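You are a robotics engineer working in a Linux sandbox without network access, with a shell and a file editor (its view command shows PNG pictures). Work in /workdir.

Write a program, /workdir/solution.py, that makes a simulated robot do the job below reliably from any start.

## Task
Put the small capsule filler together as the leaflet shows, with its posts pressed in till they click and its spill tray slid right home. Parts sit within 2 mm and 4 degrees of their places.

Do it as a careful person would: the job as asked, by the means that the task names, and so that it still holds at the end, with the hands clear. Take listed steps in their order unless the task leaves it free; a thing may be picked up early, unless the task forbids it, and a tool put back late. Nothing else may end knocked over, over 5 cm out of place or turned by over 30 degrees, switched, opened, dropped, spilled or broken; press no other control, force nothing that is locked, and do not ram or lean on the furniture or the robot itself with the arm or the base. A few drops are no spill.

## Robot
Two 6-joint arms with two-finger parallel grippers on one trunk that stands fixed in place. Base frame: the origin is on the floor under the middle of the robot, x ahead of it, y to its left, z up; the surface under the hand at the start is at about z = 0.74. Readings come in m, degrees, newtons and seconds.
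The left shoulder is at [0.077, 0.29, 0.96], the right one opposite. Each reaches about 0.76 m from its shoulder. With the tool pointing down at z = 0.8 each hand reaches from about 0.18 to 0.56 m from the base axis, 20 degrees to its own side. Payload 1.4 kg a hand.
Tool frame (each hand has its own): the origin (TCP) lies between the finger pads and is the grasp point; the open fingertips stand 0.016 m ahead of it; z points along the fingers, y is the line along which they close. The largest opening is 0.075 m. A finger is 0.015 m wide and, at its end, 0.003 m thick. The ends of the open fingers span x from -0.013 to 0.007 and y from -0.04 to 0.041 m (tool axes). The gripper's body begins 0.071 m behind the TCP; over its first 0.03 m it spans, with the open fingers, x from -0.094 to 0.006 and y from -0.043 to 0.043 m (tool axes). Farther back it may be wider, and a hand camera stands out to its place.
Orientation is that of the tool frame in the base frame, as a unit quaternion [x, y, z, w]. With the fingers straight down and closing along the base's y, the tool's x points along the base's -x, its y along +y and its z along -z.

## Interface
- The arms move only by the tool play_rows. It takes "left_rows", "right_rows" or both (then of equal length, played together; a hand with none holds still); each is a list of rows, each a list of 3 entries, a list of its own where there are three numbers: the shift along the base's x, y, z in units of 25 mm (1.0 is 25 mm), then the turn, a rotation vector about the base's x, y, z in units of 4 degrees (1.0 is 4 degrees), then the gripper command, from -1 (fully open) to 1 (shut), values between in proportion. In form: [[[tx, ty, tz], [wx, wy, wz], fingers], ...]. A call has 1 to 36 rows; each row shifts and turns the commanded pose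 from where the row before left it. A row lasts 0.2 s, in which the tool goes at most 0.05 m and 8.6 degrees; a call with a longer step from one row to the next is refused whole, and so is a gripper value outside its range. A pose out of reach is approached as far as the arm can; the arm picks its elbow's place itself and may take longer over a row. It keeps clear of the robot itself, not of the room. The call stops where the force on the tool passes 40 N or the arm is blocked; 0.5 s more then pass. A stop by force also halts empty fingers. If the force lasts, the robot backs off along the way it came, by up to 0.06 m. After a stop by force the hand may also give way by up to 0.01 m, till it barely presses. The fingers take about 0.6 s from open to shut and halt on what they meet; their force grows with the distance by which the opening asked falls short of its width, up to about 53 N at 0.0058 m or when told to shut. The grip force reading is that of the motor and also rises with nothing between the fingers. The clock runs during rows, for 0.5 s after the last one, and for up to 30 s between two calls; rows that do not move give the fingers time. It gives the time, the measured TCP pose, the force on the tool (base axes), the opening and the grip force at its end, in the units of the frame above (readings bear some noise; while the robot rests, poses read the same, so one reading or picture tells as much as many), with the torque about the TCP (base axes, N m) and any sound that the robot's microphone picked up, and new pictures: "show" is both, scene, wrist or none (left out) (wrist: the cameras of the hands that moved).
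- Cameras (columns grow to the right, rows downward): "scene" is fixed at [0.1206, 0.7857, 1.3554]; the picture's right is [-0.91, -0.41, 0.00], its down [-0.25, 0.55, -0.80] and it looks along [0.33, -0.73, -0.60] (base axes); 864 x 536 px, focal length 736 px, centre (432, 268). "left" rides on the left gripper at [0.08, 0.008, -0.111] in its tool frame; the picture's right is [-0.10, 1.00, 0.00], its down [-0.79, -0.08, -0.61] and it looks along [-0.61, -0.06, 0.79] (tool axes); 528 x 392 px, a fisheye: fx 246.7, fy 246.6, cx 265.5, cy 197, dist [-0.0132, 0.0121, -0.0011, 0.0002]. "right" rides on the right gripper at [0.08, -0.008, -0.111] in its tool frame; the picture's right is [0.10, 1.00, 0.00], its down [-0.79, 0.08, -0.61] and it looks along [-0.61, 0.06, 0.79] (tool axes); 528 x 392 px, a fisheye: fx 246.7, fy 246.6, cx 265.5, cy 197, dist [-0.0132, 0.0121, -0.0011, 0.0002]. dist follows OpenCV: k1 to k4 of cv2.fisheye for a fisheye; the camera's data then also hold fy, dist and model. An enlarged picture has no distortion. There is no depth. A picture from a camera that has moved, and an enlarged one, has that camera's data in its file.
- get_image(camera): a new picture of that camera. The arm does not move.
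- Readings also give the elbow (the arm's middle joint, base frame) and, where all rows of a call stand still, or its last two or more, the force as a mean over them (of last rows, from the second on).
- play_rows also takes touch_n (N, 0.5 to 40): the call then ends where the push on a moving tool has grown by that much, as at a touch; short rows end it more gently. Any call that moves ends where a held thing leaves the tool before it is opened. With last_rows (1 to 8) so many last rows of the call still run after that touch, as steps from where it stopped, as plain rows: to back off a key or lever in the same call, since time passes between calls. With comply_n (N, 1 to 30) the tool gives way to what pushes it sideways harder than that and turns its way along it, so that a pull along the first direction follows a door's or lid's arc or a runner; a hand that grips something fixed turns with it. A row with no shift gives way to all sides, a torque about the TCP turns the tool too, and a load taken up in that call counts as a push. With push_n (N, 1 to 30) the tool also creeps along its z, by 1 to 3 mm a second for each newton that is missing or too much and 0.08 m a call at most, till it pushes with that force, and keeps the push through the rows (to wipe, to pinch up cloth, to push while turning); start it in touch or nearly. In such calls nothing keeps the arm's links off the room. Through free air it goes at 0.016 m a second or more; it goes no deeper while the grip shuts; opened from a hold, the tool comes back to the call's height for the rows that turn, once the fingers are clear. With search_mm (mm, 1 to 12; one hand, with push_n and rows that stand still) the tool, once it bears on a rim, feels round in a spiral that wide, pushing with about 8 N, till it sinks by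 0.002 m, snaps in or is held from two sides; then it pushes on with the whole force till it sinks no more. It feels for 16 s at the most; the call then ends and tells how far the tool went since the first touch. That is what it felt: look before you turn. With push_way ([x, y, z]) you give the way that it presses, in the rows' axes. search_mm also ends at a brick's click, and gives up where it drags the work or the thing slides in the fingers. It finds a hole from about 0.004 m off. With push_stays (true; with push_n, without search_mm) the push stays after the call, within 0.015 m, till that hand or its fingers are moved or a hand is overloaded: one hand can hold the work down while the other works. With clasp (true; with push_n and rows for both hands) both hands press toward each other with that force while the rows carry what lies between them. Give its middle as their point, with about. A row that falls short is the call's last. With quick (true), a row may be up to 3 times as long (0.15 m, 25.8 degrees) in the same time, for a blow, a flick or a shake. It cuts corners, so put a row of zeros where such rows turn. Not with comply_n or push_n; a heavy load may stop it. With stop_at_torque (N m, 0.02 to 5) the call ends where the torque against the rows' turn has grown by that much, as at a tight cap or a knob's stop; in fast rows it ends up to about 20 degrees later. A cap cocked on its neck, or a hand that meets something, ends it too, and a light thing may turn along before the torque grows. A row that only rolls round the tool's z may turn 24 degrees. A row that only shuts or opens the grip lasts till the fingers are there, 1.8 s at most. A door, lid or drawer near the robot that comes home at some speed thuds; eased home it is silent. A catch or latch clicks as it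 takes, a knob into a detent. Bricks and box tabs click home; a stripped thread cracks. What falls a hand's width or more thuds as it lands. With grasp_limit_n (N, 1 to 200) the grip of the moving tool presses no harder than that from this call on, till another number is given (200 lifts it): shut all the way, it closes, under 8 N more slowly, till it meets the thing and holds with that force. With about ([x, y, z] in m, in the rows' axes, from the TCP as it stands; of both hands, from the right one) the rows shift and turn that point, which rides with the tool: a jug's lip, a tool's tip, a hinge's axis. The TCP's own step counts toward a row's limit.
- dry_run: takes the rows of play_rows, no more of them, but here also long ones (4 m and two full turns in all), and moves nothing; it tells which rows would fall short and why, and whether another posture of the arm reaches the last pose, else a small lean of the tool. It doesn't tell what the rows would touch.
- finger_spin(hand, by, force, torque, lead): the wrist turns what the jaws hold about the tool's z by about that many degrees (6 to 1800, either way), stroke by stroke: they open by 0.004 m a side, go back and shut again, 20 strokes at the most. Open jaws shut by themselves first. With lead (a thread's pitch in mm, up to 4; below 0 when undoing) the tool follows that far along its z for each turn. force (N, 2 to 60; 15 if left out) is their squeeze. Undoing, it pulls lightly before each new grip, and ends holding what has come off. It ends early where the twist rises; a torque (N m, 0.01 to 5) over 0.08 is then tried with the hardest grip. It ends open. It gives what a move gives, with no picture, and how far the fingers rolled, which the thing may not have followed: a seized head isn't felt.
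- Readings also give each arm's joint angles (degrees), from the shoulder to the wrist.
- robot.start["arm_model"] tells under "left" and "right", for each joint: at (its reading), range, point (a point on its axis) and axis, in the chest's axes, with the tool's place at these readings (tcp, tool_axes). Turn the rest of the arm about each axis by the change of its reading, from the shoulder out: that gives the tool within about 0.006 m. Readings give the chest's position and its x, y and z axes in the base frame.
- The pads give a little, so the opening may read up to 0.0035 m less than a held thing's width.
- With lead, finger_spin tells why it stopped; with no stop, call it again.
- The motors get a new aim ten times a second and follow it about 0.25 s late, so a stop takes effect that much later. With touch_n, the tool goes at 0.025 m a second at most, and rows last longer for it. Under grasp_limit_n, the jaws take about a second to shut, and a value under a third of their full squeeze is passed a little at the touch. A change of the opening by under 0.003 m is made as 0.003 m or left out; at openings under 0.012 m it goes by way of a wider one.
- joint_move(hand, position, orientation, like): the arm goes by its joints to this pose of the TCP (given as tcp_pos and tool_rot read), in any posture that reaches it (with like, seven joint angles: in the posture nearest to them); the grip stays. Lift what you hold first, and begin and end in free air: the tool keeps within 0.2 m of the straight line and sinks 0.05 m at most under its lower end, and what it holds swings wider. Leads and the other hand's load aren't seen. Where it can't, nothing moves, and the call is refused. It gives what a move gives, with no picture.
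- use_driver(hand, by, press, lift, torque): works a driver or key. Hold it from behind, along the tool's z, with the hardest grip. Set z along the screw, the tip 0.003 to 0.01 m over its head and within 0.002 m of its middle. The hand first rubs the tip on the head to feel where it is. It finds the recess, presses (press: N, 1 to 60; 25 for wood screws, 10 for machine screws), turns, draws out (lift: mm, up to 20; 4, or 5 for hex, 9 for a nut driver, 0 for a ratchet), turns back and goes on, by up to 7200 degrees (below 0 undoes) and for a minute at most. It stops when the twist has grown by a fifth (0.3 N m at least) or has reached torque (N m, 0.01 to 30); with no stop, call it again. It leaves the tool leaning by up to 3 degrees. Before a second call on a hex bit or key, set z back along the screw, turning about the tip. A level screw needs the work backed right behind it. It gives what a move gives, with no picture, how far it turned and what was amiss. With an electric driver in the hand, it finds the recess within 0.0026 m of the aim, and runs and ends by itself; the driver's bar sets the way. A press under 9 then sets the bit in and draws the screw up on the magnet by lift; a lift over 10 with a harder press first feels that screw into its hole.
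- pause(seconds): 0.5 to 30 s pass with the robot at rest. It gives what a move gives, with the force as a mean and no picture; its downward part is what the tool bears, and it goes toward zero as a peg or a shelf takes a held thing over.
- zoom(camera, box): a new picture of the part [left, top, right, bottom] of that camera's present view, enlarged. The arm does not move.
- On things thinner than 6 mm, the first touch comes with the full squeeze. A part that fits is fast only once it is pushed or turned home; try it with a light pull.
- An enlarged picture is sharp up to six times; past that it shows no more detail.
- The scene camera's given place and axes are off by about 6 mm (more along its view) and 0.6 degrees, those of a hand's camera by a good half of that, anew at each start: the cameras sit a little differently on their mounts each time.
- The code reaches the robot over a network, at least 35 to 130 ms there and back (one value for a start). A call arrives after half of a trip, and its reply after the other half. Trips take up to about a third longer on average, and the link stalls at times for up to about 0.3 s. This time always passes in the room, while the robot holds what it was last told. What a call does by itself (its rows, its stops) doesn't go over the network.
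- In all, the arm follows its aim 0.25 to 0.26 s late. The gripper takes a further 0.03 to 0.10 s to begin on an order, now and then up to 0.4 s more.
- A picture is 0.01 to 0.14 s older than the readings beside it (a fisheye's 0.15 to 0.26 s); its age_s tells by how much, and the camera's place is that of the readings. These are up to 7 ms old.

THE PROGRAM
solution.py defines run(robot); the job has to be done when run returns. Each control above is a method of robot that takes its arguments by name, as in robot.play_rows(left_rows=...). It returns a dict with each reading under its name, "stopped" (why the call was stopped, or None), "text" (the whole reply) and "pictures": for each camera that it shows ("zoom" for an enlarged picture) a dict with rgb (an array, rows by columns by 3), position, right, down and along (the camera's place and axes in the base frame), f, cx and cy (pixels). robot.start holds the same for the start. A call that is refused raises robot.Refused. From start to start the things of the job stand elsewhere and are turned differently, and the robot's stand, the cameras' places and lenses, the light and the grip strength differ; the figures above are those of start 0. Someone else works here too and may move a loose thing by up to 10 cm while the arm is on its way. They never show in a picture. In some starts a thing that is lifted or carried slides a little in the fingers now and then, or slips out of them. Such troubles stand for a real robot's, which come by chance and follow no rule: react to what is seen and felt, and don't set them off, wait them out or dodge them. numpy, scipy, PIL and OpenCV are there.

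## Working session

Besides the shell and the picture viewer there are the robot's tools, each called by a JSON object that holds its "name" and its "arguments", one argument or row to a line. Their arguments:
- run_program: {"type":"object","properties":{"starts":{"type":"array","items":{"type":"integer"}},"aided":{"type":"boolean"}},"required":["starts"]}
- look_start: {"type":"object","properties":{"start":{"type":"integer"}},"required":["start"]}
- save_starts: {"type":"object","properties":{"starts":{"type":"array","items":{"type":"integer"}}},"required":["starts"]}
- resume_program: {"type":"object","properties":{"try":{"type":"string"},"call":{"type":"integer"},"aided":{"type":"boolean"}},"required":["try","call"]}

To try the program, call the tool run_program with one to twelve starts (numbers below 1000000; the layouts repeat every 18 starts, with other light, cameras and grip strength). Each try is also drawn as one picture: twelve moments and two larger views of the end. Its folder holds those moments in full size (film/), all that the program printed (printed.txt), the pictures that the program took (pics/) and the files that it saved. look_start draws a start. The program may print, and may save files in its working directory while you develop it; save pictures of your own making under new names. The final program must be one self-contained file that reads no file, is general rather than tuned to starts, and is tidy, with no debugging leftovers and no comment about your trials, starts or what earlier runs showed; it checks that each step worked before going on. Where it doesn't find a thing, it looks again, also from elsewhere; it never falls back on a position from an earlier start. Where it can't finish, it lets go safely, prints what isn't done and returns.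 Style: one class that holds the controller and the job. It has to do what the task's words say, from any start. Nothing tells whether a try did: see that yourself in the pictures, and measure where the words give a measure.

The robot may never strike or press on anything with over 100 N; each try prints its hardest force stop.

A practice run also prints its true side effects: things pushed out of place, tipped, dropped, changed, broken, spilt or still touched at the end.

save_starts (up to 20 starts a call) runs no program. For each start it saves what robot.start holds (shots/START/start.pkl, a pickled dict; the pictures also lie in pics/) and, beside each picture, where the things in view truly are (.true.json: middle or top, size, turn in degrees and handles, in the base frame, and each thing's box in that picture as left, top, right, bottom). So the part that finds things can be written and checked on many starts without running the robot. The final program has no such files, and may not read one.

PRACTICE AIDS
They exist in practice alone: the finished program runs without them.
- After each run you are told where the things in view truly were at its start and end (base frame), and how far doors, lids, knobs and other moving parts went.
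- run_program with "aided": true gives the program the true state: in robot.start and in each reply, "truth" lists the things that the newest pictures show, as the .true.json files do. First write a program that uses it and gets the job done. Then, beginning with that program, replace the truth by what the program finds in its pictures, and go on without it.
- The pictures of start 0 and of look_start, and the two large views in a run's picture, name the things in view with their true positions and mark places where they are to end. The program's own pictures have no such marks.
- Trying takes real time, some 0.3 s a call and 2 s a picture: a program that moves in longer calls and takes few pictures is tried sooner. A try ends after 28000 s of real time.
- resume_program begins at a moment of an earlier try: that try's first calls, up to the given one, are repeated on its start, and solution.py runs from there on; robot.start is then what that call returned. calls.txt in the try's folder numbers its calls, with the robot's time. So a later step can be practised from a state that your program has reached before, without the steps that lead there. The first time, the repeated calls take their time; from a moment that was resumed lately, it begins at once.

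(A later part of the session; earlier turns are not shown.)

```bash
cd /workdir; ls; ls dev; wc -l dev/*.py; cat solution.py; cat dev/vis.py
```

```text
a.txt
b.txt
dev
dev_old1
dev_old2
pics
runs
shots
solution.py
start0
truth.py
__pycache__
arms.py
cal0.pkl
cal0.py
cal1.py
debug.py
dlib.py
ed.py
fit0.py
geo1.py
geo2.py
geo3.py
job.py
kin.py
models.py
mont.py
off.py
old
pf.py
rect.py
shapes.py
t1.py
t2.py
t3.py
t4.py
t5.py
t6.py
t7.py
t8.py
v.py
vis.py
vis_old.py
   144 dev/arms.py
    32 dev/cal0.py
    32 dev/cal1.py
    89 dev/debug.py
    61 dev/dlib.py
     5 dev/ed.py
    68 dev/fit0.py
    14 dev/geo1.py
    48 dev/geo2.py
    49 dev/geo3.py
   943 dev/job.py
    30 dev/kin.py
    40 dev/models.py
    16 dev/mont.py
    11 dev/off.py
    26 dev/pf.py
    14 dev/rect.py
   155 dev/shapes.py
    16 dev/t1.py
    29 dev/t2.py
    21 dev/t3.py
    18 dev/t4.py
    13 dev/t5.py
    27 dev/t6.py
    16 dev/t7.py
    12 dev/t8.py
    11 dev/v.py
   406 dev/vis.py
   300 dev/vis_old.py
  2646 total
import sys; sys.path.insert(0,'/workdir/dev')
from debug import *
@guard
def run(robot):
    s=Debug(robot); s.keep=1
    whole(s,s.assemble)
from types import SimpleNamespace as Record

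import cv2
import numpy as np
from scipy.optimize import approx_fprime
from scipy.spatial import ConvexHull
from scipy.spatial.transform import Rotation

MM = 0.001
DEG = np.pi / 180
UP = np.array([0.0, 0.0, 1.0])
UNITS = np.array([MM, MM, MM, DEG, DEG, DEG])
SCALE = np.array([MM, MM, MM, 1, 1, 1])
HUES = {"red": (0, 14), "orange": (23, 12), "yellow": (46, 13), "blue": (215, 25)}


# ---- frames

def turn(vector):
    return cv2.Rodrigues(np.asarray(vector, float))[0]


def turn_vector(matrix):
    return cv2.Rodrigues(np.ascontiguousarray(matrix))[0].ravel()


def pose(place=(0, 0, 0), axes=None):
    result = np.eye(4)
    result[:3, 3] = place
    if axes is not None:
        result[:3, :3] = axes
    return result


def flat_pose(x, y, z, yaw=0.0):
    return pose((x, y, z), turn(UP * yaw))


def inverse(frame):
    return pose(-frame[:3, :3].T @ frame[:3, 3], frame[:3, :3].T)


def carry(frame, points):
    return np.asarray(points) @ frame[:3, :3].T + frame[:3, 3]


def nudge(frame, step):
    """Shift a frame by step[:3] and turn it about its own origin by step[3:]."""
    return pose(frame[:3, 3] + step[:3], turn(step[3:]) @ frame[:3, :3])


def raised(frame, height):
    """A frame lifted by a height in mm."""
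    return pose(frame[:3, 3] + UP * height * MM, frame[:3, :3])


def difference(frame, origin):
    """The step that nudges origin onto frame."""
    return np.r_[frame[:3, 3] - origin[:3, 3], turn_vector(frame[:3, :3] @ origin[:3, :3].T)]


def heading(frame):
    return np.arctan2(frame[1, 0], frame[0, 0])


def wrap(angle, period=2 * np.pi):
    return (angle + period / 2) % period - period / 2


def apart(one, other):
    """The level distance (mm) between two places."""
    return np.hypot(*(np.asarray(one)[:2] - np.asarray(other)[:2])) / MM


def tilt_of(frame):
    return np.arccos(min(1.0, frame[2, 2])) / DEG


def unit(vectors):
    return vectors / np.maximum(np.linalg.norm(vectors, axis=-1, keepdims=True), 1e-12)


# ---- shapes: edges as rows of point and direction, convex solids, upright rods (given in mm)

def line(a, b, step=2.5):
    a, b = np.array(a, float), np.array(b, float)
    count = max(1, round(np.linalg.norm(b - a) / step))
    return np.c_[a + (np.arange(count)[:, None] + 0.5) / count * (b - a), np.tile(unit(b - a), (count, 1))]


def circle(centre, radius):
    """Level points round a place (m) at a radius (mm)."""
    return centre + ring(0, 0, 0, radius)[:, :3] * MM


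def path(corners, step=2.5):
    return np.vstack([line(a, b, step) for a, b in zip(corners, corners[1:])])


def ring(x, y, z, radius, count=16, arc=(0, 360)):
    angle = (arc[0] + (np.arange(count) + 0.5) / count * (arc[1] - arc[0])) * DEG
    c, s = np.cos(angle), np.sin(angle)
    return np.c_[x + radius * c, y + radius * s, z + 0 * c, -s, c, 0 * c]


def outline(half_x, half_y, z, radius=0.0, y=0.0, step=2.5):
    a, b = half_x - radius, half_y - radius
    edges = [line((-a, y + s * half_y, z), (a, y + s * half_y, z), step) for s in (1, -1)]
    edges += [line((s * half_x, y - b, z), (s * half_x, y + b, z), step) for s in (1, -1)]
    if radius > 2:
        for k, (sx, sy) in enumerate(((1, 1), (-1, 1), (-1, -1), (1, -1))):
            edges.append(ring(sx * a, y + sy * b, z, radius, 3, (90 * k, 90 * k + 90)))
    return np.vstack(edges)


def mirrored(edges):
    return np.vstack([edges, edges * [-1, 1, 1, -1, 1, 1]])


def hull(points):
    convex = ConvexHull(np.array(points, float) * MM)
    return Record(corners=convex.points[convex.vertices], planes=np.unique(convex.equations.round(7), axis=0))


def block(xs, ys, zs):
    return hull([(x, y, z) for x in xs for y in ys for z in zs])


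def prism(edges, z0, z1):
    return hull([(x, y, z) for x, y in edges[:, :2] for z in (z0, z1)])


def cylinder(radius, z0, z1):
    return prism(ring(0, 0, 0, radius, 20), z0, z1)


def shape(edges, solids=(), rods=(), colour=None, spots=((0, 0, 0),)):
    """A rod is (x, y, z0, z1, radius). The spots are places on the top that show the colour."""
    edges = np.vstack(edges) * SCALE
    skin = [ring(x, y, z, radius, 8)[:, :3] * MM for x, y, z0, z1, radius in rods for z in np.arange(z1, z0, -5)]
    return Record(edges=edges, solids=list(solids), rods=np.reshape(rods, (-1, 5)).astype(float), colour=colour,
                  spots=np.array(spots, float)[:, :3] * MM, points=np.vstack([edges[::2, :3]] + skin))


def joined(whole, part, place):
    """The shape of a whole with a part set on it at a place (mm)."""
    x, y, z = place
    shift = np.array(place) * MM
    solids = [Record(corners=solid.corners + shift, planes=solid.planes - np.outer(solid.planes[:, :3] @ shift, (0, 0, 0, 1)))
              for solid in part.solids]
    return Record(edges=np.vstack([whole.edges, part.edges + np.r_[shift, 0, 0, 0]]), solids=whole.solids + solids,
                  rods=np.vstack([whole.rods, part.rods + (x, y, z, z, 0)]), colour=None, spots=whole.spots,
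                  points=np.vstack([whole.points, part.points + shift]))


def size_of(part):
    """The middle of a shape and its radius (mm)."""
    middle = (part.points.min(0) + part.points.max(0)) / 2
    return middle, np.linalg.norm(part.points - middle, axis=1).max() / MM


def extent(part, frame, margin):
    """Points round a shape at a frame, a margin (mm) out."""
    points = carry(frame, part.points)
    return np.vstack([points + step * margin * MM for step in np.vstack([ring(0, 0, 0, 1, 8)[:, :3], UP / 2, -UP / 2])])


def distance(one, one_frame, other, other_frame):
    """About how far apart (mm) two shapes are; below 0 where they overlap."""
    relative, nearest = inverse(one_frame) @ other_frame, np.inf
    for part, points in ((one, carry(relative, other.points)), (other, carry(inverse(relative), one.points))):
        for solid in part.solids:
            nearest = min(nearest, (solid.planes[:, :3] @ points.T + solid.planes[:, 3:]).max(0).min())
    return nearest / MM


def hidden(points, eye, part, frame, margin=-0.1):
    """Which points a part at a frame, taken a margin (mm) bigger, hides from an eye."""
    points, eye, result = carry(inverse(frame), points), carry(inverse(frame), eye), np.zeros(len(points), bool)
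    for solid in part.solids:
        at_point = points @ solid.planes[:, :3].T + solid.planes[:, 3] - margin * MM
        slope = (eye - points) @ solid.planes[:, :3].T
        cut = -at_point / np.where(np.abs(slope) < 1e-12, 1e-12, slope)
        result |= np.where(slope < 0, cut, 0).max(1).clip(0) < np.where(slope >= 0, cut, 1).min(1)
    return result


def edges_seen(part, frame, view):
    """The edges of a part, in its own frame, that neither it nor one of the view's screens hides."""
    eye, edges = view.camera[:3, 3], [part.edges]
    for x, y, z0, z1, radius in part.rods:
        offset = carry(inverse(frame), eye)[:2] / MM - (x, y)
        opening = np.arccos(min(1.0, radius / np.linalg.norm(offset)))
        for angle in np.arctan2(offset[1], offset[0]) + np.array([opening, -opening]):
            px, py = x + radius * np.cos(angle), y + radius * np.sin(angle)
            edges.append(line((px, py, z0), (px, py, z1), 1.5) * SCALE)
    edges = np.vstack(edges)
    edges = edges[~hidden(carry(frame, edges[:, :3]), eye, part, frame)]
    for screen in view.screens:
        edges = edges[~hidden(carry(frame, edges[:, :3]), eye, screen.shape, screen.frame, 0.8)]
    return edges


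# ---- pictures

def camera_frame(picture):
    axes = np.array([picture["right"], picture["down"], picture["along"]]).T
    return pose(picture["position"], Rotation.from_matrix(axes).as_matrix())


def make_view(picture, camera):
    rgb = picture["rgb"]
    tone = cv2.GaussianBlur(np.log(rgb.astype(np.float32) + 25), (0, 0), 0.9)
    grain = float(np.median(np.linalg.norm(tone[:, 2:] - tone[:, :-2], axis=2)))
    clear = np.zeros(rgb.shape[:2], np.uint8)
    clear[3:-3, 3:-3] = 1
    return Record(rgb=rgb, tone=tone, floor=3 * max(grain, 0.004) + 0.02, f=picture["f"], camera=camera, clear=clear,
                  centre=np.array([picture["cx"], picture["cy"]]) - 0.5, screens=[])


def zoom_box(lens, points):
    """The box of a fisheye picture whose enlargement shows some points, given in the camera's frame."""
    flat = (points[:, :2] / np.maximum(points[:, 2:], 1e-3)).clip(-2, 2)
    grid = np.stack(np.meshgrid(*np.linspace(flat.min(0), flat.max(0), 5).T), -1)
    pixels = (lens["cx"], lens["cy"]) + lens["f"] * np.arctan(np.linalg.norm(grid, axis=-1, keepdims=True)) * unit(grid)
    low, high = np.array([pixels[:, 0, 0].max(), pixels[0, :, 1].max()]), np.array([pixels[:, -1, 0].min(), pixels[-1, :, 1].min()])
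    middle, half = (low + high) / 2, np.maximum((high - low) / 2, 20)
    return [int(value) for value in np.clip(np.r_[middle - half, middle + half], (0, 0, 40, 40), (488, 352, 528, 392))]


def project(view, points):
    local = carry(inverse(view.camera), points)
    return view.f * local[..., :2] / np.maximum(local[..., 2:], 1e-3) + view.centre


def on_plane(view, pixels, z):
    flat = (np.asarray(pixels, float) - view.centre) / view.f
    way = np.concatenate([flat, np.ones_like(flat[..., :1])], -1) @ view.camera[:3, :3].T
    return view.camera[:3, 3] + way * ((z - view.camera[2, 3]) / np.minimum(way[..., 2:], -1e-3))


def is_clear(view, pixels):
    spot = np.clip(pixels + 0.5, 0, np.array(view.clear.shape[::-1]) - 1).astype(int)
    return view.clear[spot[..., 1], spot[..., 0]] > 0


def covered(view, part, frame, margin=1.2 * MM):
    """The view without what lies behind a part."""
    clear = view.clear.copy()
    width = int(2 * margin * view.f / np.linalg.norm(frame[:3, 3] - view.camera[:3, 3])) + 4
    for solid in part.solids:
        corners = cv2.convexHull(project(view, carry(frame, solid.corners)).clip(-2e4, 2e4).astype(np.int32))
        cv2.fillConvexPoly(clear, corners, 0)
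        cv2.polylines(clear, [corners], True, 0, width)
    return Record(**{**vars(view), "clear": clear})


def in_picture(view, frame, edges):
    """Pixels, edge normals, and how a nudge of the frame moves each edge along its normal."""
    world = carry(frame, edges[:, :3])
    local = carry(inverse(view.camera), world)
    depth = np.maximum(local[:, 2:], 1e-3)
    flat = local[:, :2] / depth
    way = edges[:, 3:] @ frame[:3, :3].T @ view.camera[:3, :3]
    tangent = unit(way[:, :2] - flat * way[:, 2:])
    normal = np.c_[-tangent[:, 1], tangent[:, 0]]
    pull = (np.c_[normal, -(normal * flat).sum(1)] * view.f / depth) @ view.camera[:3, :3].T
    return view.f * flat + view.centre, normal, np.c_[pull, np.cross(world - frame[:3, 3], pull)]


def edge_peaks(view, pixels, normals, span):
    """Offsets and strengths (0 to 1) of the picture's edges across each model edge."""
    offsets = np.arange(-span - 2, span + 2.1, 1.0)
    along = np.c_[normals[:, 1], -normals[:, 0]]
    profile = 0
    for slide in (-1.5, 0, 1.5):
        spots = ((pixels + slide * along)[:, None] + offsets[:, None] * normals[:, None]).astype(np.float32)
        profile = profile + cv2.remap(view.tone, spots[..., 0], spots[..., 1], cv2.INTER_LINEAR,
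                                      borderMode=cv2.BORDER_REPLICATE) / 3
    slope = np.linalg.norm(profile[:, 2:] - profile[:, :-2], axis=2)
    before, middle, after = slope[:, :-2], slope[:, 1:-1], slope[:, 2:]
    places = offsets[2:-2] + 0.5 * ((before - after) / np.minimum(before - 2 * middle + after, -1e-9)).clip(-1, 1)
    strength = middle ** 2 / (middle ** 2 + view.floor ** 2) * (middle / (middle + 0.1) + 1) / 2
    return places, strength * ((middle >= before) & (middle > after))


def spread(shift, lift, tilt, yaw):
    """A covariance from deviations in mm and degrees."""
    return np.diag(np.square(np.array([shift, shift, lift, tilt, tilt, yaw]) * UNITS))


def refine(sights, frame, prior, blur=2.0, about=None):
    """Fit a frame to (view, shape) pairs. prior is its covariance about `about`, blur the first tolerance in mm.

    The result holds the frame, the share of edges found, their count and the fit's information matrix."""
    about = frame if about is None else about
    prior_weight = np.linalg.inv(prior)
    seen = [(view, edges_seen(part, frame, view)) for view, part in sights]
    result = Record(frame=frame, score=0.0, count=0, info=np.zeros((6, 6)))
    for width in (blur, 0.7 * blur, 0.45 * blur, 0.3 * blur, 0.2, 0.15):
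        data = []
        for view, edges in seen:
            pixels, normals, jacobian = in_picture(view, frame, edges)
            keep = is_clear(view, pixels)
            if keep.sum() >= 10:
                sigma = max(0.7, max(width, 0.15) * MM * np.median(np.linalg.norm(jacobian[keep, :3], axis=1)))
                data.append((jacobian[keep], sigma) + edge_peaks(view, pixels[keep], normals[keep], int(3 * sigma + 2)))
        if not data:
            return Record(frame=frame, score=0.0, count=0, info=np.zeros((6, 6)))
        step, offset = np.zeros(6), difference(frame, about)
        for _ in range(4):
            info, gradient, found, count = np.zeros((6, 6)), np.zeros(6), 0.0, 0
            for jacobian, sigma, places, strength in data:
                belief = strength * np.exp(-0.5 * ((places - (jacobian @ step)[:, None]) / sigma) ** 2)
                total = belief.sum(1)
                weight = total / (total + 0.15) / (2 * sigma) ** 2
                info += jacobian.T @ (jacobian * weight[:, None])
                gradient += jacobian.T @ (weight * (belief * places).sum(1) / (total + 1e-12))
                found += belief.max(1).sum()
                count += len(total)
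            step = np.linalg.solve(info + prior_weight, gradient - prior_weight @ offset)
        frame = nudge(frame, step)
        result = Record(frame=frame, score=found / count, count=count, info=info)
    return result


def edge_layers(view, corner, cell, size):
    """How near each cell of a level grid lies to an edge of the picture, for eight directions."""
    dx, dy = (cv2.Sobel(view.tone, cv2.CV_32F, *order) / 4 for order in ((1, 0), (0, 1)))
    xx, yy, xy = (cv2.GaussianBlur((a * b) @ np.ones(3, np.float32), (0, 0), 0.7) for a, b in ((dx, dx), (dy, dy), (dx, dy)))
    angle = 0.5 * np.arctan2(2 * xy, xx - yy)
    power = np.hypot(xx - yy, 2 * xy)
    columns, rows = np.meshgrid(*(np.arange(n, dtype=np.float32) for n in power.shape[::-1]))
    sides = [cv2.remap(power, columns + s * np.cos(angle), rows + s * np.sin(angle), cv2.INTER_LINEAR) for s in (1, -1)]
    crest = (power >= np.maximum(*sides)) & (power > 0.2 * view.floor ** 2) & (view.clear > 0)
    pixels = np.c_[columns[crest], rows[crest]]
    here = on_plane(view, pixels, corner[2])
    way = on_plane(view, pixels + np.c_[-np.sin(angle[crest]), np.cos(angle[crest])], corner[2]) - here
    weight = power[crest] / (power[crest] + view.floor ** 2) * np.linalg.norm(way, axis=1) / cell
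    cells = np.round((here - corner)[:, :2] / cell).astype(int)
    keep = ((cells >= 0) & (cells < size)).all(1)
    index, weight, angle = cells[keep] @ (size, 1), weight[keep], np.arctan2(way[keep, 1], way[keep, 0])
    layers = []
    for k in range(8):
        layer = np.bincount(index, weight * np.cos(angle - k * np.pi / 8) ** 16, size * size).reshape(size, size)
        layer = np.minimum(cv2.GaussianBlur(layer.astype(np.float32), (0, 0), 1.0) * 2.5, 1)
        layers.append(layer - cv2.blur(layer, (11, 11)))
    return layers


def colour_layer(view, corner, cell, size, colour):
    """Which cells of a level grid show a colour."""
    pixels = project(view, corner + cell * np.moveaxis(np.mgrid[:size, :size, :1][..., 0], 0, -1)).astype(np.float32)
    rgb = cv2.remap(cv2.blur(view.rgb, (3, 3)), pixels[..., 0], pixels[..., 1], cv2.INTER_LINEAR, borderMode=cv2.BORDER_REPLICATE)
    hue, saturation, value = cv2.split(cv2.cvtColor(rgb.astype(np.float32) + 2, cv2.COLOR_RGB2HSV))
    if colour in HUES:
        middle, width = HUES[colour]
        match = (np.abs(wrap(hue - middle, 360)) < width) & (saturation > 0.3)
    elif colour == "black":
        match = (value < 0.65 * np.percentile(view.rgb.max(2), 70)) & (saturation < 0.55)
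    elif colour == "white":
        pale = value * (1 - saturation)
        match = (pale > 1.12 * cv2.morphologyEx(pale, cv2.MORPH_OPEN, np.ones((int(0.024 / cell),) * 2))) & (saturation < 0.27)
    else:
        match = saturation < 0.35
    return (match & is_clear(view, pixels)).astype(np.float32)


def search(view, part, frame, reach, yaws, prior, cell=1.5, tries=3):
    """Fits of a part, best first, from level shifts within reach (mm) at each of the yaws (degrees)."""
    height = np.median(carry(frame, part.spots)[:, 2])
    middle = on_plane(view, project(view, np.r_[frame[:2, 3], height]), height)
    patterns = []
    for yaw in yaws:
        turned = nudge(frame, np.r_[0, 0, 0, UP * yaw * DEG])
        edges = edges_seen(part, turned, view)
        if len(edges) < 10:
            return [Record(frame=frame, score=0.0, count=0)]
        edges = edges[::len(edges) // 200 + 1]
        here, ahead, spots = (on_plane(view, project(view, carry(turned, points)), height) - middle
                              for points in (edges[:, :3], edges[:, :3] + MM * edges[:, 3:], part.spots))
        layer = np.round(np.arctan2(*(ahead - here)[:, 1::-1].T) / (np.pi / 8)).astype(int) % 8
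        patterns.append((turned, layer, *(np.round(points[:, :2] / (cell * MM)).astype(int) for points in (here, spots))))
    steps = int(reach / cell)
    border = min(400, max(np.abs(np.vstack(pattern[2:])).max() for pattern in patterns) + 8)
    grid = (middle - np.array([1, 1, 0]) * (steps + border) * cell * MM, cell * MM, 2 * (steps + border) + 1)
    layers = edge_layers(view, *grid)
    tints = colour_layer(view, *grid, part.colour) if part.colour else np.ones_like(layers[0])
    guesses, span = [], 2 * steps + 1
    for turned, layer, cells, spots in patterns:
        cells, spots = (np.clip(points + border, 0, 2 * border) for points in (cells, spots))
        tint = sum(tints[i:i + span, j:j + span] for i, j in spots) / len(spots)
        scores = sum(layers[k][i:i + span, j:j + span] for k, (i, j) in zip(layer, cells)) / len(layer) * np.minimum(0.1 + 1.5 * tint, 1)
        for _ in range(tries):
            i, j = np.unravel_index(scores.argmax(), scores.shape)
            guesses.append((scores[i, j], tint[i, j], nudge(turned, np.array([i - steps, j - steps, 0, 0, 0, 0]) * cell * MM)))
            scores[max(0, i - 2):i + 3, max(0, j - 2):j + 3] = -1
    fits = []
    for _, tint, guess in sorted(guesses, key=lambda guess: -guess[0])[:tries]:
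        fit = refine([(view, part)], guess, prior, cell)
        rough = refine([(view, part)], guess, prior, max(cell, size_of(part)[1] / 17))
        fit = max(fit, refine([(view, part)], rough.frame, prior, cell, guess), key=lambda fit: fit.score)
        whole = len(edges_seen(part, fit.frame, view))
        fit.score *= min(0.4 + 1.5 * tint, 1) * min(1, fit.count / (0.4 * whole + 1))
        fits.append(fit)
    return sorted(fits, key=lambda fit: -fit.score)
```

```bash
cd /workdir; cat dev/shapes.py dev/arms.py
```

```text
from vis import *

# ---- the parts (mm, origin at the middle of the underside)

POST_PLACES = [(x, y) for y in (-16, 16) for x in (62, -62)]
BASE_TOP, PIN, COLLAR, POST_LENGTH, SPACER_LENGTH = 16, 10, 3, 67, 18
POST_TOP = BASE_TOP - PIN + POST_LENGTH
TAMPER_PINS = 10
SOCKET_PLACES, SOCKET_ROW = (-84, -28, 28, 84), 85
FINGERTIP = 13.2


def lattice(xs, ys, z):
    return [(x, y, z) for x in xs for y in ys]


def base_shape():
    lip = [(47.5, -24.3, 22.2), (54.2, -24.3, 22.2), (54.2, 30.8, 22.2), (47.5, 30.8, 22.2), (47.5, -24.3, 22.2)]
    edges = [outline(76, 40, z, 6.3) for z in (1.9, 15)]
    edges += [ring(x, y, BASE_TOP, 5, 20) for x, y in POST_PLACES]
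    edges += [mirrored(path(lip)), mirrored(line((54.2, -24.3, BASE_TOP), (54.2, 30.8, BASE_TOP)))]
    edges += [line((-47.5, y, z), (47.5, y, z)) for y in (28.6, 30.8) for z in (BASE_TOP, 19.5)]
    solids = [prism(outline(76, 40, 0, 6.3), 1.9, 15), block((-47.5, 47.5), (28.6, 30.8), (15, 19.5))]
    for side in (1, -1):
        solids += [block((side * x, side * 54.2), (-24.3, 30.8), (z, 22.2)) for x, z in ((47.5, 19.5), (51, 15))]
    return shape(edges, solids, colour="grey", spots=lattice((-70, -35, 0, 35, 70), (-34, 0, 34), BASE_TOP))


def spill_shape():
    edges = [outline(45.9, 28, 7.5), outline(43.5, 25.6, 7.5), outline(43.5, 25.6, 2.7),
             line((-45.9, 28, 0), (45.9, 28, 0)), mirrored(line((11, -28, 0), (45.9, -28, 0))),
             mirrored(line((45.9, -28, 2.5), (45.9, 28, 2.5)))]
    for z in (0, 2.5):
        edges += [mirrored(path([(45.9, -28, z), (50, -28, z), (50, 24, z), (47, 28, z)])),
                  mirrored(line((11, -28, z), (11, -41.5, z)))]
    edges += [outline(10.75, 5.85, z, 1, -48, 1.5) for z in (0.7, 17.3)]
    edges += [mirrored(line((10.75, y, 2.6), (10.75, y, 17), 1.5)) for y in (-42.15, -53.85)]
    solids = [hull([(side * x, y, z) for side in (1, -1) for x, y in ((50, -28), (50, 24), (47, 28)) for z in (0, 2.5)]),
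              block((-11, 11), (-42, -27), (0, 2.5)), block((-10.75, 10.75), (-53.85, -42.15), (0.7, 17.3))]
    for side in (1, -1):
        solids += [block((-45.9, 45.9), (side * 25.6, side * 28), (1, 7.5)), block((side * 43.5, side * 45.9), (-28, 28), (1, 7.5))]
    return shape(edges, solids, colour="orange", spots=lattice((-35, 0, 35), (-18, 18), 5) + lattice((-6, 6), (-35, -42, -49), 5))


def plate_shape(thickness, colour):
    edges = [outline(72.95, 26.85, z, 5.1) for z in (0.5, thickness - 0.6)]
    edges += [ring(x, y, thickness - 0.6, 4.5, 16) for x, y in POST_PLACES]
    edges += [ring(12 * i - 42, 12 * j, thickness - 0.4, 3.8, 8) for i in range(8) for j in (-1, 0, 1)]
    spots = lattice((-45, -15, 15, 45), (-21, 21), thickness) + lattice((-62, 62), (0,), thickness)
    return shape(edges, [prism(outline(72.95, 26.85, 0, 5.1), 0.5, thickness - 0.6)], colour=colour, spots=spots)


def tamper_shape():
    edges = [outline(49, 18.85, z, step=2) for z in (TAMPER_PINS + 0.2, 14.1)] + [outline(29.3, 6.35, 34, 2, step=4)]
    solids = [block((-49, 49), (-18.85, 18.85), (TAMPER_PINS + 0.2, 14.1)), block((-29.3, 29.3), (-6.35, 6.35), (14, 34))]
    tamper = shape(edges, solids, colour="black", spots=lattice((-42, -15, 15, 42), (-13, 0, 13), 14))
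    tamper.points = np.vstack([tamper.points, np.array(lattice((-42, 42), (-12, 12), 0)) * MM])
    return tamper


def spacer_shape():
    top = SPACER_LENGTH
    rims = [ring(0, 0, z, radius, 24) for z, radius in ((0, 6.5), (0.5, 7), (top - 0.5, 7), (top, 6.5))]
    bore = [ring(0, 0, z, 4.9, 24) for z in (0, top)]
    return shape(rims + bore, [hull(np.vstack(rims)[:, :3])], [(0, 0, 0.5, top - 0.5, 7)], "white", ring(0, 0, top, 5.7, 8))


def lying(part, spots):
    """A round part with colour spots along its side, for when it lies with its x up."""
    return Record(**{**vars(part), "spots": np.array(spots, float) * MM})


def post_shape():
    shoulder, neck = PIN + COLLAR, POST_LENGTH - 4
    edges = [ring(0, 0, z, 6, 24) for z in (PIN, shoulder)] + [ring(0, 0, POST_LENGTH, 2.15, 12), ring(0, 0, 1, 4, 16)]
    solids = [cylinder(4, shoulder, neck), cylinder(6, PIN, shoulder), cylinder(4, 1, PIN)]
    return shape(edges, solids, [(0, 0, shoulder, neck, 4), (0, 0, 1, PIN, 4)], spots=ring(0, 0, shoulder, 5, 8))


def socket_shape():
    return shape([ring(0, 0, z, 10, 24) for z in (0, PIN)], [cylinder(10, 0, PIN)], [(0, 0, 0, PIN, 10)], spots=[(0, 0, PIN)])


def tray_shape(colour):
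    edges = [outline(135, 140, 0, 10, step=6), outline(135, 140, 8, 10, step=6), outline(132, 137, 8, 8, step=6)]
    spots = lattice((-120, 120), (-100, -50, 0, 50, 100), 8) + lattice((-60, 0, 60), (-125, 125), 8)
    return shape(edges, [block((-132, 132), (-137, 137), (0, 4))], colour=colour, spots=spots)


def leaflet_shape():
    """The room that is left to the leaflet, which leans back behind the two trays."""
    corners = [(x + back, y, z) for x, y in ((-28, 250), (28, -220)) for back, z in ((0, 0), (150, 260), (200, 0))]
    return shape([path(corners, 50)], [hull(corners)])


def finger_shape(gap):
    """Both fingers and the gripper's body in the tool's frame, at an opening in mm."""
    levels = [(FINGERTIP, 7, -5.3, 0, 2.7), (FINGERTIP - 27, 6.7, -29, 0.65, 7.6), (FINGERTIP - 66, 6, -80, 3.3, 24.1)]
    edges, solids = [], [block((-94, 9), (-65, 65), (-100, FINGERTIP - 66))]
    for side in (1, -1):
        tip, knee, root = ([(x, side * (gap / 2 + y), z) for x, y in ((front, inner), (front, outer), (back, outer), (back, inner))]
                           for z, front, back, inner, outer in levels)
        edges += [path([tip[1], knee[1], root[1]], 1.5), line(tip[3], knee[3], 1.5), line(tip[0], tip[1], 0.6), line(tip[0], tip[3], 1.5)]
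        solids += [hull(tip + knee), hull(knee + root)]
    return shape(edges, solids, spots=[(7, 0, FINGERTIP)])


def hand_shape(gap):
    """The fingers, the gripper's body and the camera, for keeping them clear of things."""
    hand = finger_shape(gap)
    hand.solids[0] = block((-94, 9), (-62, 62), (-105, -66))
    hand.solids.append(block((70, 106), (-22, 22), (-140, -104)))
    hand.points = np.vstack([hand.points] + [solid.corners for solid in hand.solids])
    return hand


def kind(name, part, good, period=360, rest=np.eye(4), weight=0.2, slack=0.7, grips=()):
    """A sort of thing. good is the share of its edges that proves it, period the turn after which it looks the same
    (0 if round), rest its frame as it lies on a level place, slack how far (degrees) it may tilt there."""
    return Record(name=name, part=name.replace("lying ", "").replace("racked ", ""), shape=part, good=good, period=period,
                  rest=rest, lies=name.startswith("lying"), weight=weight, slack=slack, grips=grips)


def grips(place, width, opening, headings, leans, easiest=8, tip=0):
    """Ways to take a thing, with the fingertips down to a place (mm, on the level that it rests on)."""
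    return [Record(place=np.array(place) * MM, width=width, opening=opening, heading=yaw, lean=lean,
                   tip=tip * np.cos(yaw * DEG), cost=abs(lean - easiest) / 20) for yaw in headings for lean in leans]


def all_kinds():
    round_about, both_ways = (0, 30, -30, 60, -60, 90, -90), (0, 180)
    leans, steep = (-8, 0, 8, 16, 24, 32), (-32, -22, 0, 15, 30, 42)
    plate_grips = grips((0, 0, 1.5), 54, 68, both_ways, leans, 4)
    post_grips = grips((0, 0, 44), 8, 22, round_about, (6, 13, 20, 28), 13)
    kinds = [
        kind("post tray", tray_shape("blue"), 0.4, 180),
        kind("plate tray", tray_shape("grey"), 0.4, 180),
        kind("leaflet", leaflet_shape(), 1),
        kind("socket", socket_shape(), 0.5, 0),
        kind("base", base_shape(), 0.4, weight=5, grips=grips((0, -4.5, 5.6), 71, 75, both_ways, leans, tip=8)),
        kind("spill tray", spill_shape(), 0.45, slack=2,
             grips=grips((0, -48, 5), 21.5, 36, (90, -90), leans) + grips((0, -48, 6), 12, 24, both_ways, leans)),
        kind("racked post", joined(socket_shape(), post_shape(), (0, 0, 0)), 0.36, 0, slack=1, grips=post_grips),
        kind("post", post_shape(), 0.36, 0, slack=2, grips=post_grips),
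        kind("lying post", lying(post_shape(), [(4, 0, z) for z in (5, 20, 35, 50)]), 0.4, 360,
             pose((44 * MM, 0, 6.5 * MM), turn((0, -92.3 * DEG, 0))), grips=grips((0, 0, 1), 8, 24, both_ways, steep)),
        kind("spacer", spacer_shape(), 0.52, 0, grips=grips((0, 0, 7), 14, 28, round_about, (4, 13, 22, 32), 13)),
        kind("lying spacer", lying(spacer_shape(), [(7, 0, z) for z in (3, 7, 11, 15)]), 0.45, 180,
             pose((9 * MM, 0, 7 * MM), turn((0, -90 * DEG, 0))), grips=grips((0, 0, 1.5), 14, 30, both_ways, steep)),
        kind("blue plate", plate_shape(9, "blue"), 0.48, 180, weight=0.7, slack=1.5, grips=plate_grips),
        kind("yellow plate", plate_shape(9, "yellow"), 0.48, 180, weight=0.7, slack=1.5, grips=plate_grips),
        kind("red plate", plate_shape(12, "red"), 0.48, 180, weight=0.9, slack=1.5, grips=plate_grips),
        kind("tamper", tamper_shape(), 0.5, 180, weight=0.5, slack=4, grips=grips((0, 0, 19), 13, 30, both_ways, leans)),
    ]
    return {each.name: each for each in kinds}
from shapes import *

# ---- the arms

JOINTS = [0, 1, 3, 4, 5, 6]
STIFFNESS = np.array([80, 80, 80, 10, 10, 10])
FRICTION = np.array([0.27, 0.75, 0.4, 0.35, 0.4, 0.38]) * DEG
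SHOULDER, WRIST = np.arange(6) == 1, np.isin(np.arange(6), (3, 4))
SHAKE = np.array([-1.2, 1.05, -0.9, 0.75, -0.6, 0.45, -0.3, 0]) * DEG
WIDEST = 75
PLATFORM_EDGE = (130, 830)
HAND_BALLS = np.array([(88, 0, -122, 53), (-55, 0, -82, 82), (0, 0, 0, 45)])
PINCH = np.array([1, 0, FINGERTIP - 3]) * MM


def pointing(yaw, lean=0.0, tip=0.0):
    """Tool axes: fingers down, heading by yaw, leaning ahead and to the side (degrees)."""
    return Rotation.from_euler("ZYX", [yaw, -lean, tip], degrees=True).as_matrix() @ np.diag([-1.0, 1, -1])


def grip_pose(grip, stance):
    """The tool's frame for a grip on a thing that rests at a stance."""
    tool = pose((0, 0, 0), pointing(grip.heading, grip.lean, grip.tip))
    tips = np.array([(x, y * grip.width / 2, FINGERTIP) for x in (7, -5) for y in (1, -1)]) * MM
    tool[:3, 3] = grip.place - np.r_[carry(tool, PINCH)[:2], carry(tool, tips)[:, 2].min()]
    return stance @ tool


def read_pose(reply, side):
    return pose(reply[side + "_tcp_pos"], Rotation.from_quat(reply[side + "_tool_rot"]).as_matrix())


def make_arm(start, side):
    model, chest = start["arm_model"][side], np.array(start["chest position"])
    home = pose(model["tcp"] + chest, Rotation.from_matrix(np.transpose(model["tool_axes"])).as_matrix())
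    lens = {key: value for key, value in start["pictures"][side].items() if key != "rgb"}
    mount = inverse(read_pose(start, side)) @ camera_frame(lens)
    return Record(side=side, home=home, zero=np.array(model["at"])[JOINTS] * DEG, limits=np.array(model["range"])[JOINTS].T * DEG,
                  points=np.array(model["point"])[JOINTS] + chest, axes=unit(np.array(model["axis"])[JOINTS]),
                  lens=lens, given_mount=mount, mount=mount, offsets=np.zeros(6), bias=np.zeros(6), friction=FRICTION.copy(),
                  shift=np.zeros(3), aim=None, opening=WIDEST, held=None, parked=False, adrift=False)


def forward(arm, joints):
    """The tool's frame and its Jacobian."""
    rotation, shift, axes, points = np.eye(3), np.zeros(3), np.empty((6, 3)), np.empty((6, 3))
    for k, angle in enumerate(joints - arm.zero):
        axes[k], points[k] = rotation @ arm.axes[k], rotation @ arm.points[k] + shift
        rotation = rotation @ turn(arm.axes[k] * angle)
        shift = points[k] - rotation @ arm.points[k]
    tool = pose(shift, rotation) @ arm.home
    jacobian = np.vstack([np.cross(axes, tool[:3, 3] - points).T, axes.T])
    tool[:3, 3] += arm.shift
    return tool, jacobian


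def read_joints(arm, reply):
    """Joint angles that agree best with their own coarse readings and with the finer reading of the tool's frame."""
    angles = np.array(reply[arm.side + "_joint angles"])[JOINTS] * DEG
    frame, jacobian = forward(arm, angles)
    error, jacobian = difference(pose(arm.shift) @ read_pose(reply, arm.side), frame) / UNITS, jacobian * DEG / UNITS[:, None]
    return angles + np.linalg.solve(jacobian.T @ jacobian + np.eye(6), jacobian.T @ error) * DEG


def swing(arm, point):
    """Where a point of the tool is, and how each joint moves it."""
    tool, jacobian = forward(arm, arm.joints + arm.offsets)
    return carry(tool, point), jacobian[:3] + np.cross(jacobian[3:].T, tool[:3, :3] @ point).T


def bearing(arm, place):
    x, y = np.asarray(place)[:2] - arm.points[0, :2] - arm.shift[:2]
    return np.arctan2(y, x)


def solve(arm, tool, joints=None):
    """Joint angles that put the tool at a frame, and by how much (m) they miss it."""
    if joints is None:
        azimuth, sense = bearing(arm, carry(tool, (-0.044, 0, -0.16))), np.sign(arm.axes[0, 2])
        roll = wrap(np.arctan2(-tool[0, 1], tool[1, 1]) - azimuth)
        joints = np.array([sense * azimuth, 0.5, 1.7, 0.8, np.pi / 2, -sense * roll])
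    for _ in range(16):
        frame, jacobian = forward(arm, joints)
        error = difference(tool, frame)
        if np.abs(error).max() < 3e-5:
            break
        step = np.linalg.solve(jacobian.T @ jacobian + 2e-5 * np.eye(6), jacobian.T @ error)
        joints = joints + step * min(1, 0.5 / np.abs(step).max())
        joints[2] = max(joints[2], 20 * DEG)
    return joints, np.abs(error * (1, 1, 1, 0.2, 0.2, 0.2)).max()


def strain(arm, tool):
    """0 for an easy pose, growing toward the ends of the arm's reach, infinite beyond them."""
    shoulder = arm.points[0] + arm.shift
    if not 150 < apart(carry(tool, (-0.044, 0, -0.2)), shoulder) < 560 or apart(carry(tool, arm.mount[:3, 3]), shoulder) < 110:
        return np.inf
    joints, miss = solve(arm, tool)
    joints = joints - arm.offsets
    room = min((joints - arm.limits[0]).min(), (arm.limits[1] - joints).min(), joints[2] - 24 * DEG) / DEG
    balls = (carry(forward(arm, joints)[0], HAND_BALLS[:, :3] * MM) - arm.shift) / MM
    ahead, above = (balls[:, ::2] - PLATFORM_EDGE).clip(0).T
    if miss > 0.5 * MM or room < 4 or (np.hypot(ahead, above) - HAND_BALLS[:, 3]).min() < 6 or balls[:, 0].min() < 75:
        return np.inf
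    over_platform = np.clip((HAND_BALLS[:, 3] + 25 - ahead).max() / 25, 0, 1)
    return max(0, 1 - room / 18) * 2 + max(0, 1 - joints[2] / (75 * DEG)) * 2 + over_platform


def adjust(arms, sightings):
    """Fit each arm's joint offsets, camera mount and shift to sightings of the fingers and of things that lie level."""
    marks = {sighting.mark: sighting.frame for sighting in sightings if sighting.mark}
    columns = {arm.side: np.arange(15) + 15 * k for k, arm in enumerate(arms)}
    columns.update({mark: np.arange(3) + 30 + 3 * k for k, mark in enumerate(marks)})

    def errors(x, sighting):
        arm = sighting.arm
        camera, place = nudge(arm.given_mount, x[6:12] * UNITS), np.eye(4)
        if sighting.mark:
            camera = pose(x[12:15] * MM - arm.shift) @ forward(arm, sighting.joints + x[:6] * DEG)[0] @ camera
            place = nudge(marks[sighting.mark], np.r_[x[15:17], 0, 0, 0, x[17]] * UNITS)
        return sighting.weight @ (difference(camera @ sighting.seen, place) / UNITS)

    prior = np.diag(np.r_[np.tile((1, 1.2, 1.2, 3.5, 2.5, 3, 4, 4, 4, 0.4, 0.4, 0.4, 99, 99, 99), 2), np.full(3 * len(marks), 99.0)] ** -2)
    x, terms = np.zeros(len(prior)), []
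    for arm in arms:
        x[columns[arm.side]] = np.r_[arm.offsets / DEG, difference(arm.mount, arm.given_mount) / UNITS, arm.shift / MM]
        usual = forward(arm, solve(arm, pose((0.38, 0.6 * arm.points[0, 1], 0.85), pointing(0)))[0])[1]
        fingertip = np.c_[usual[:3] * DEG / MM, np.zeros((3, 6)), np.eye(3)] / 5
        prior[np.ix_(columns[arm.side], columns[arm.side])] += fingertip.T @ fingertip
    for sighting in sightings:
        used = np.r_[columns[sighting.arm.side], columns.get(sighting.mark, [])].astype(int)
        terms.append((sighting, used, approx_fprime(x[used], errors, 0.01, sighting)))
    for tolerance in (30, 6, 3, 2.5, 2.5):
        normal, gradient = prior.copy(), prior @ x
        for sighting, used, jacobian in terms:
            error = errors(x[used], sighting)
            weight = 1 / (1 + error @ error / tolerance ** 2 / 2)
            normal[np.ix_(used, used)] += weight * jacobian.T @ jacobian
            gradient[used] += weight * jacobian.T @ error
        x -= np.linalg.solve(normal, gradient)
    for arm in arms:
        found = x[columns[arm.side]]
        arm.offsets, arm.mount, arm.shift = found[:6] * DEG, nudge(arm.given_mount, found[6:12] * UNITS), found[12:] * MM
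    return [np.linalg.norm(errors(x[used], sighting)) for sighting, used, _ in terms]
```

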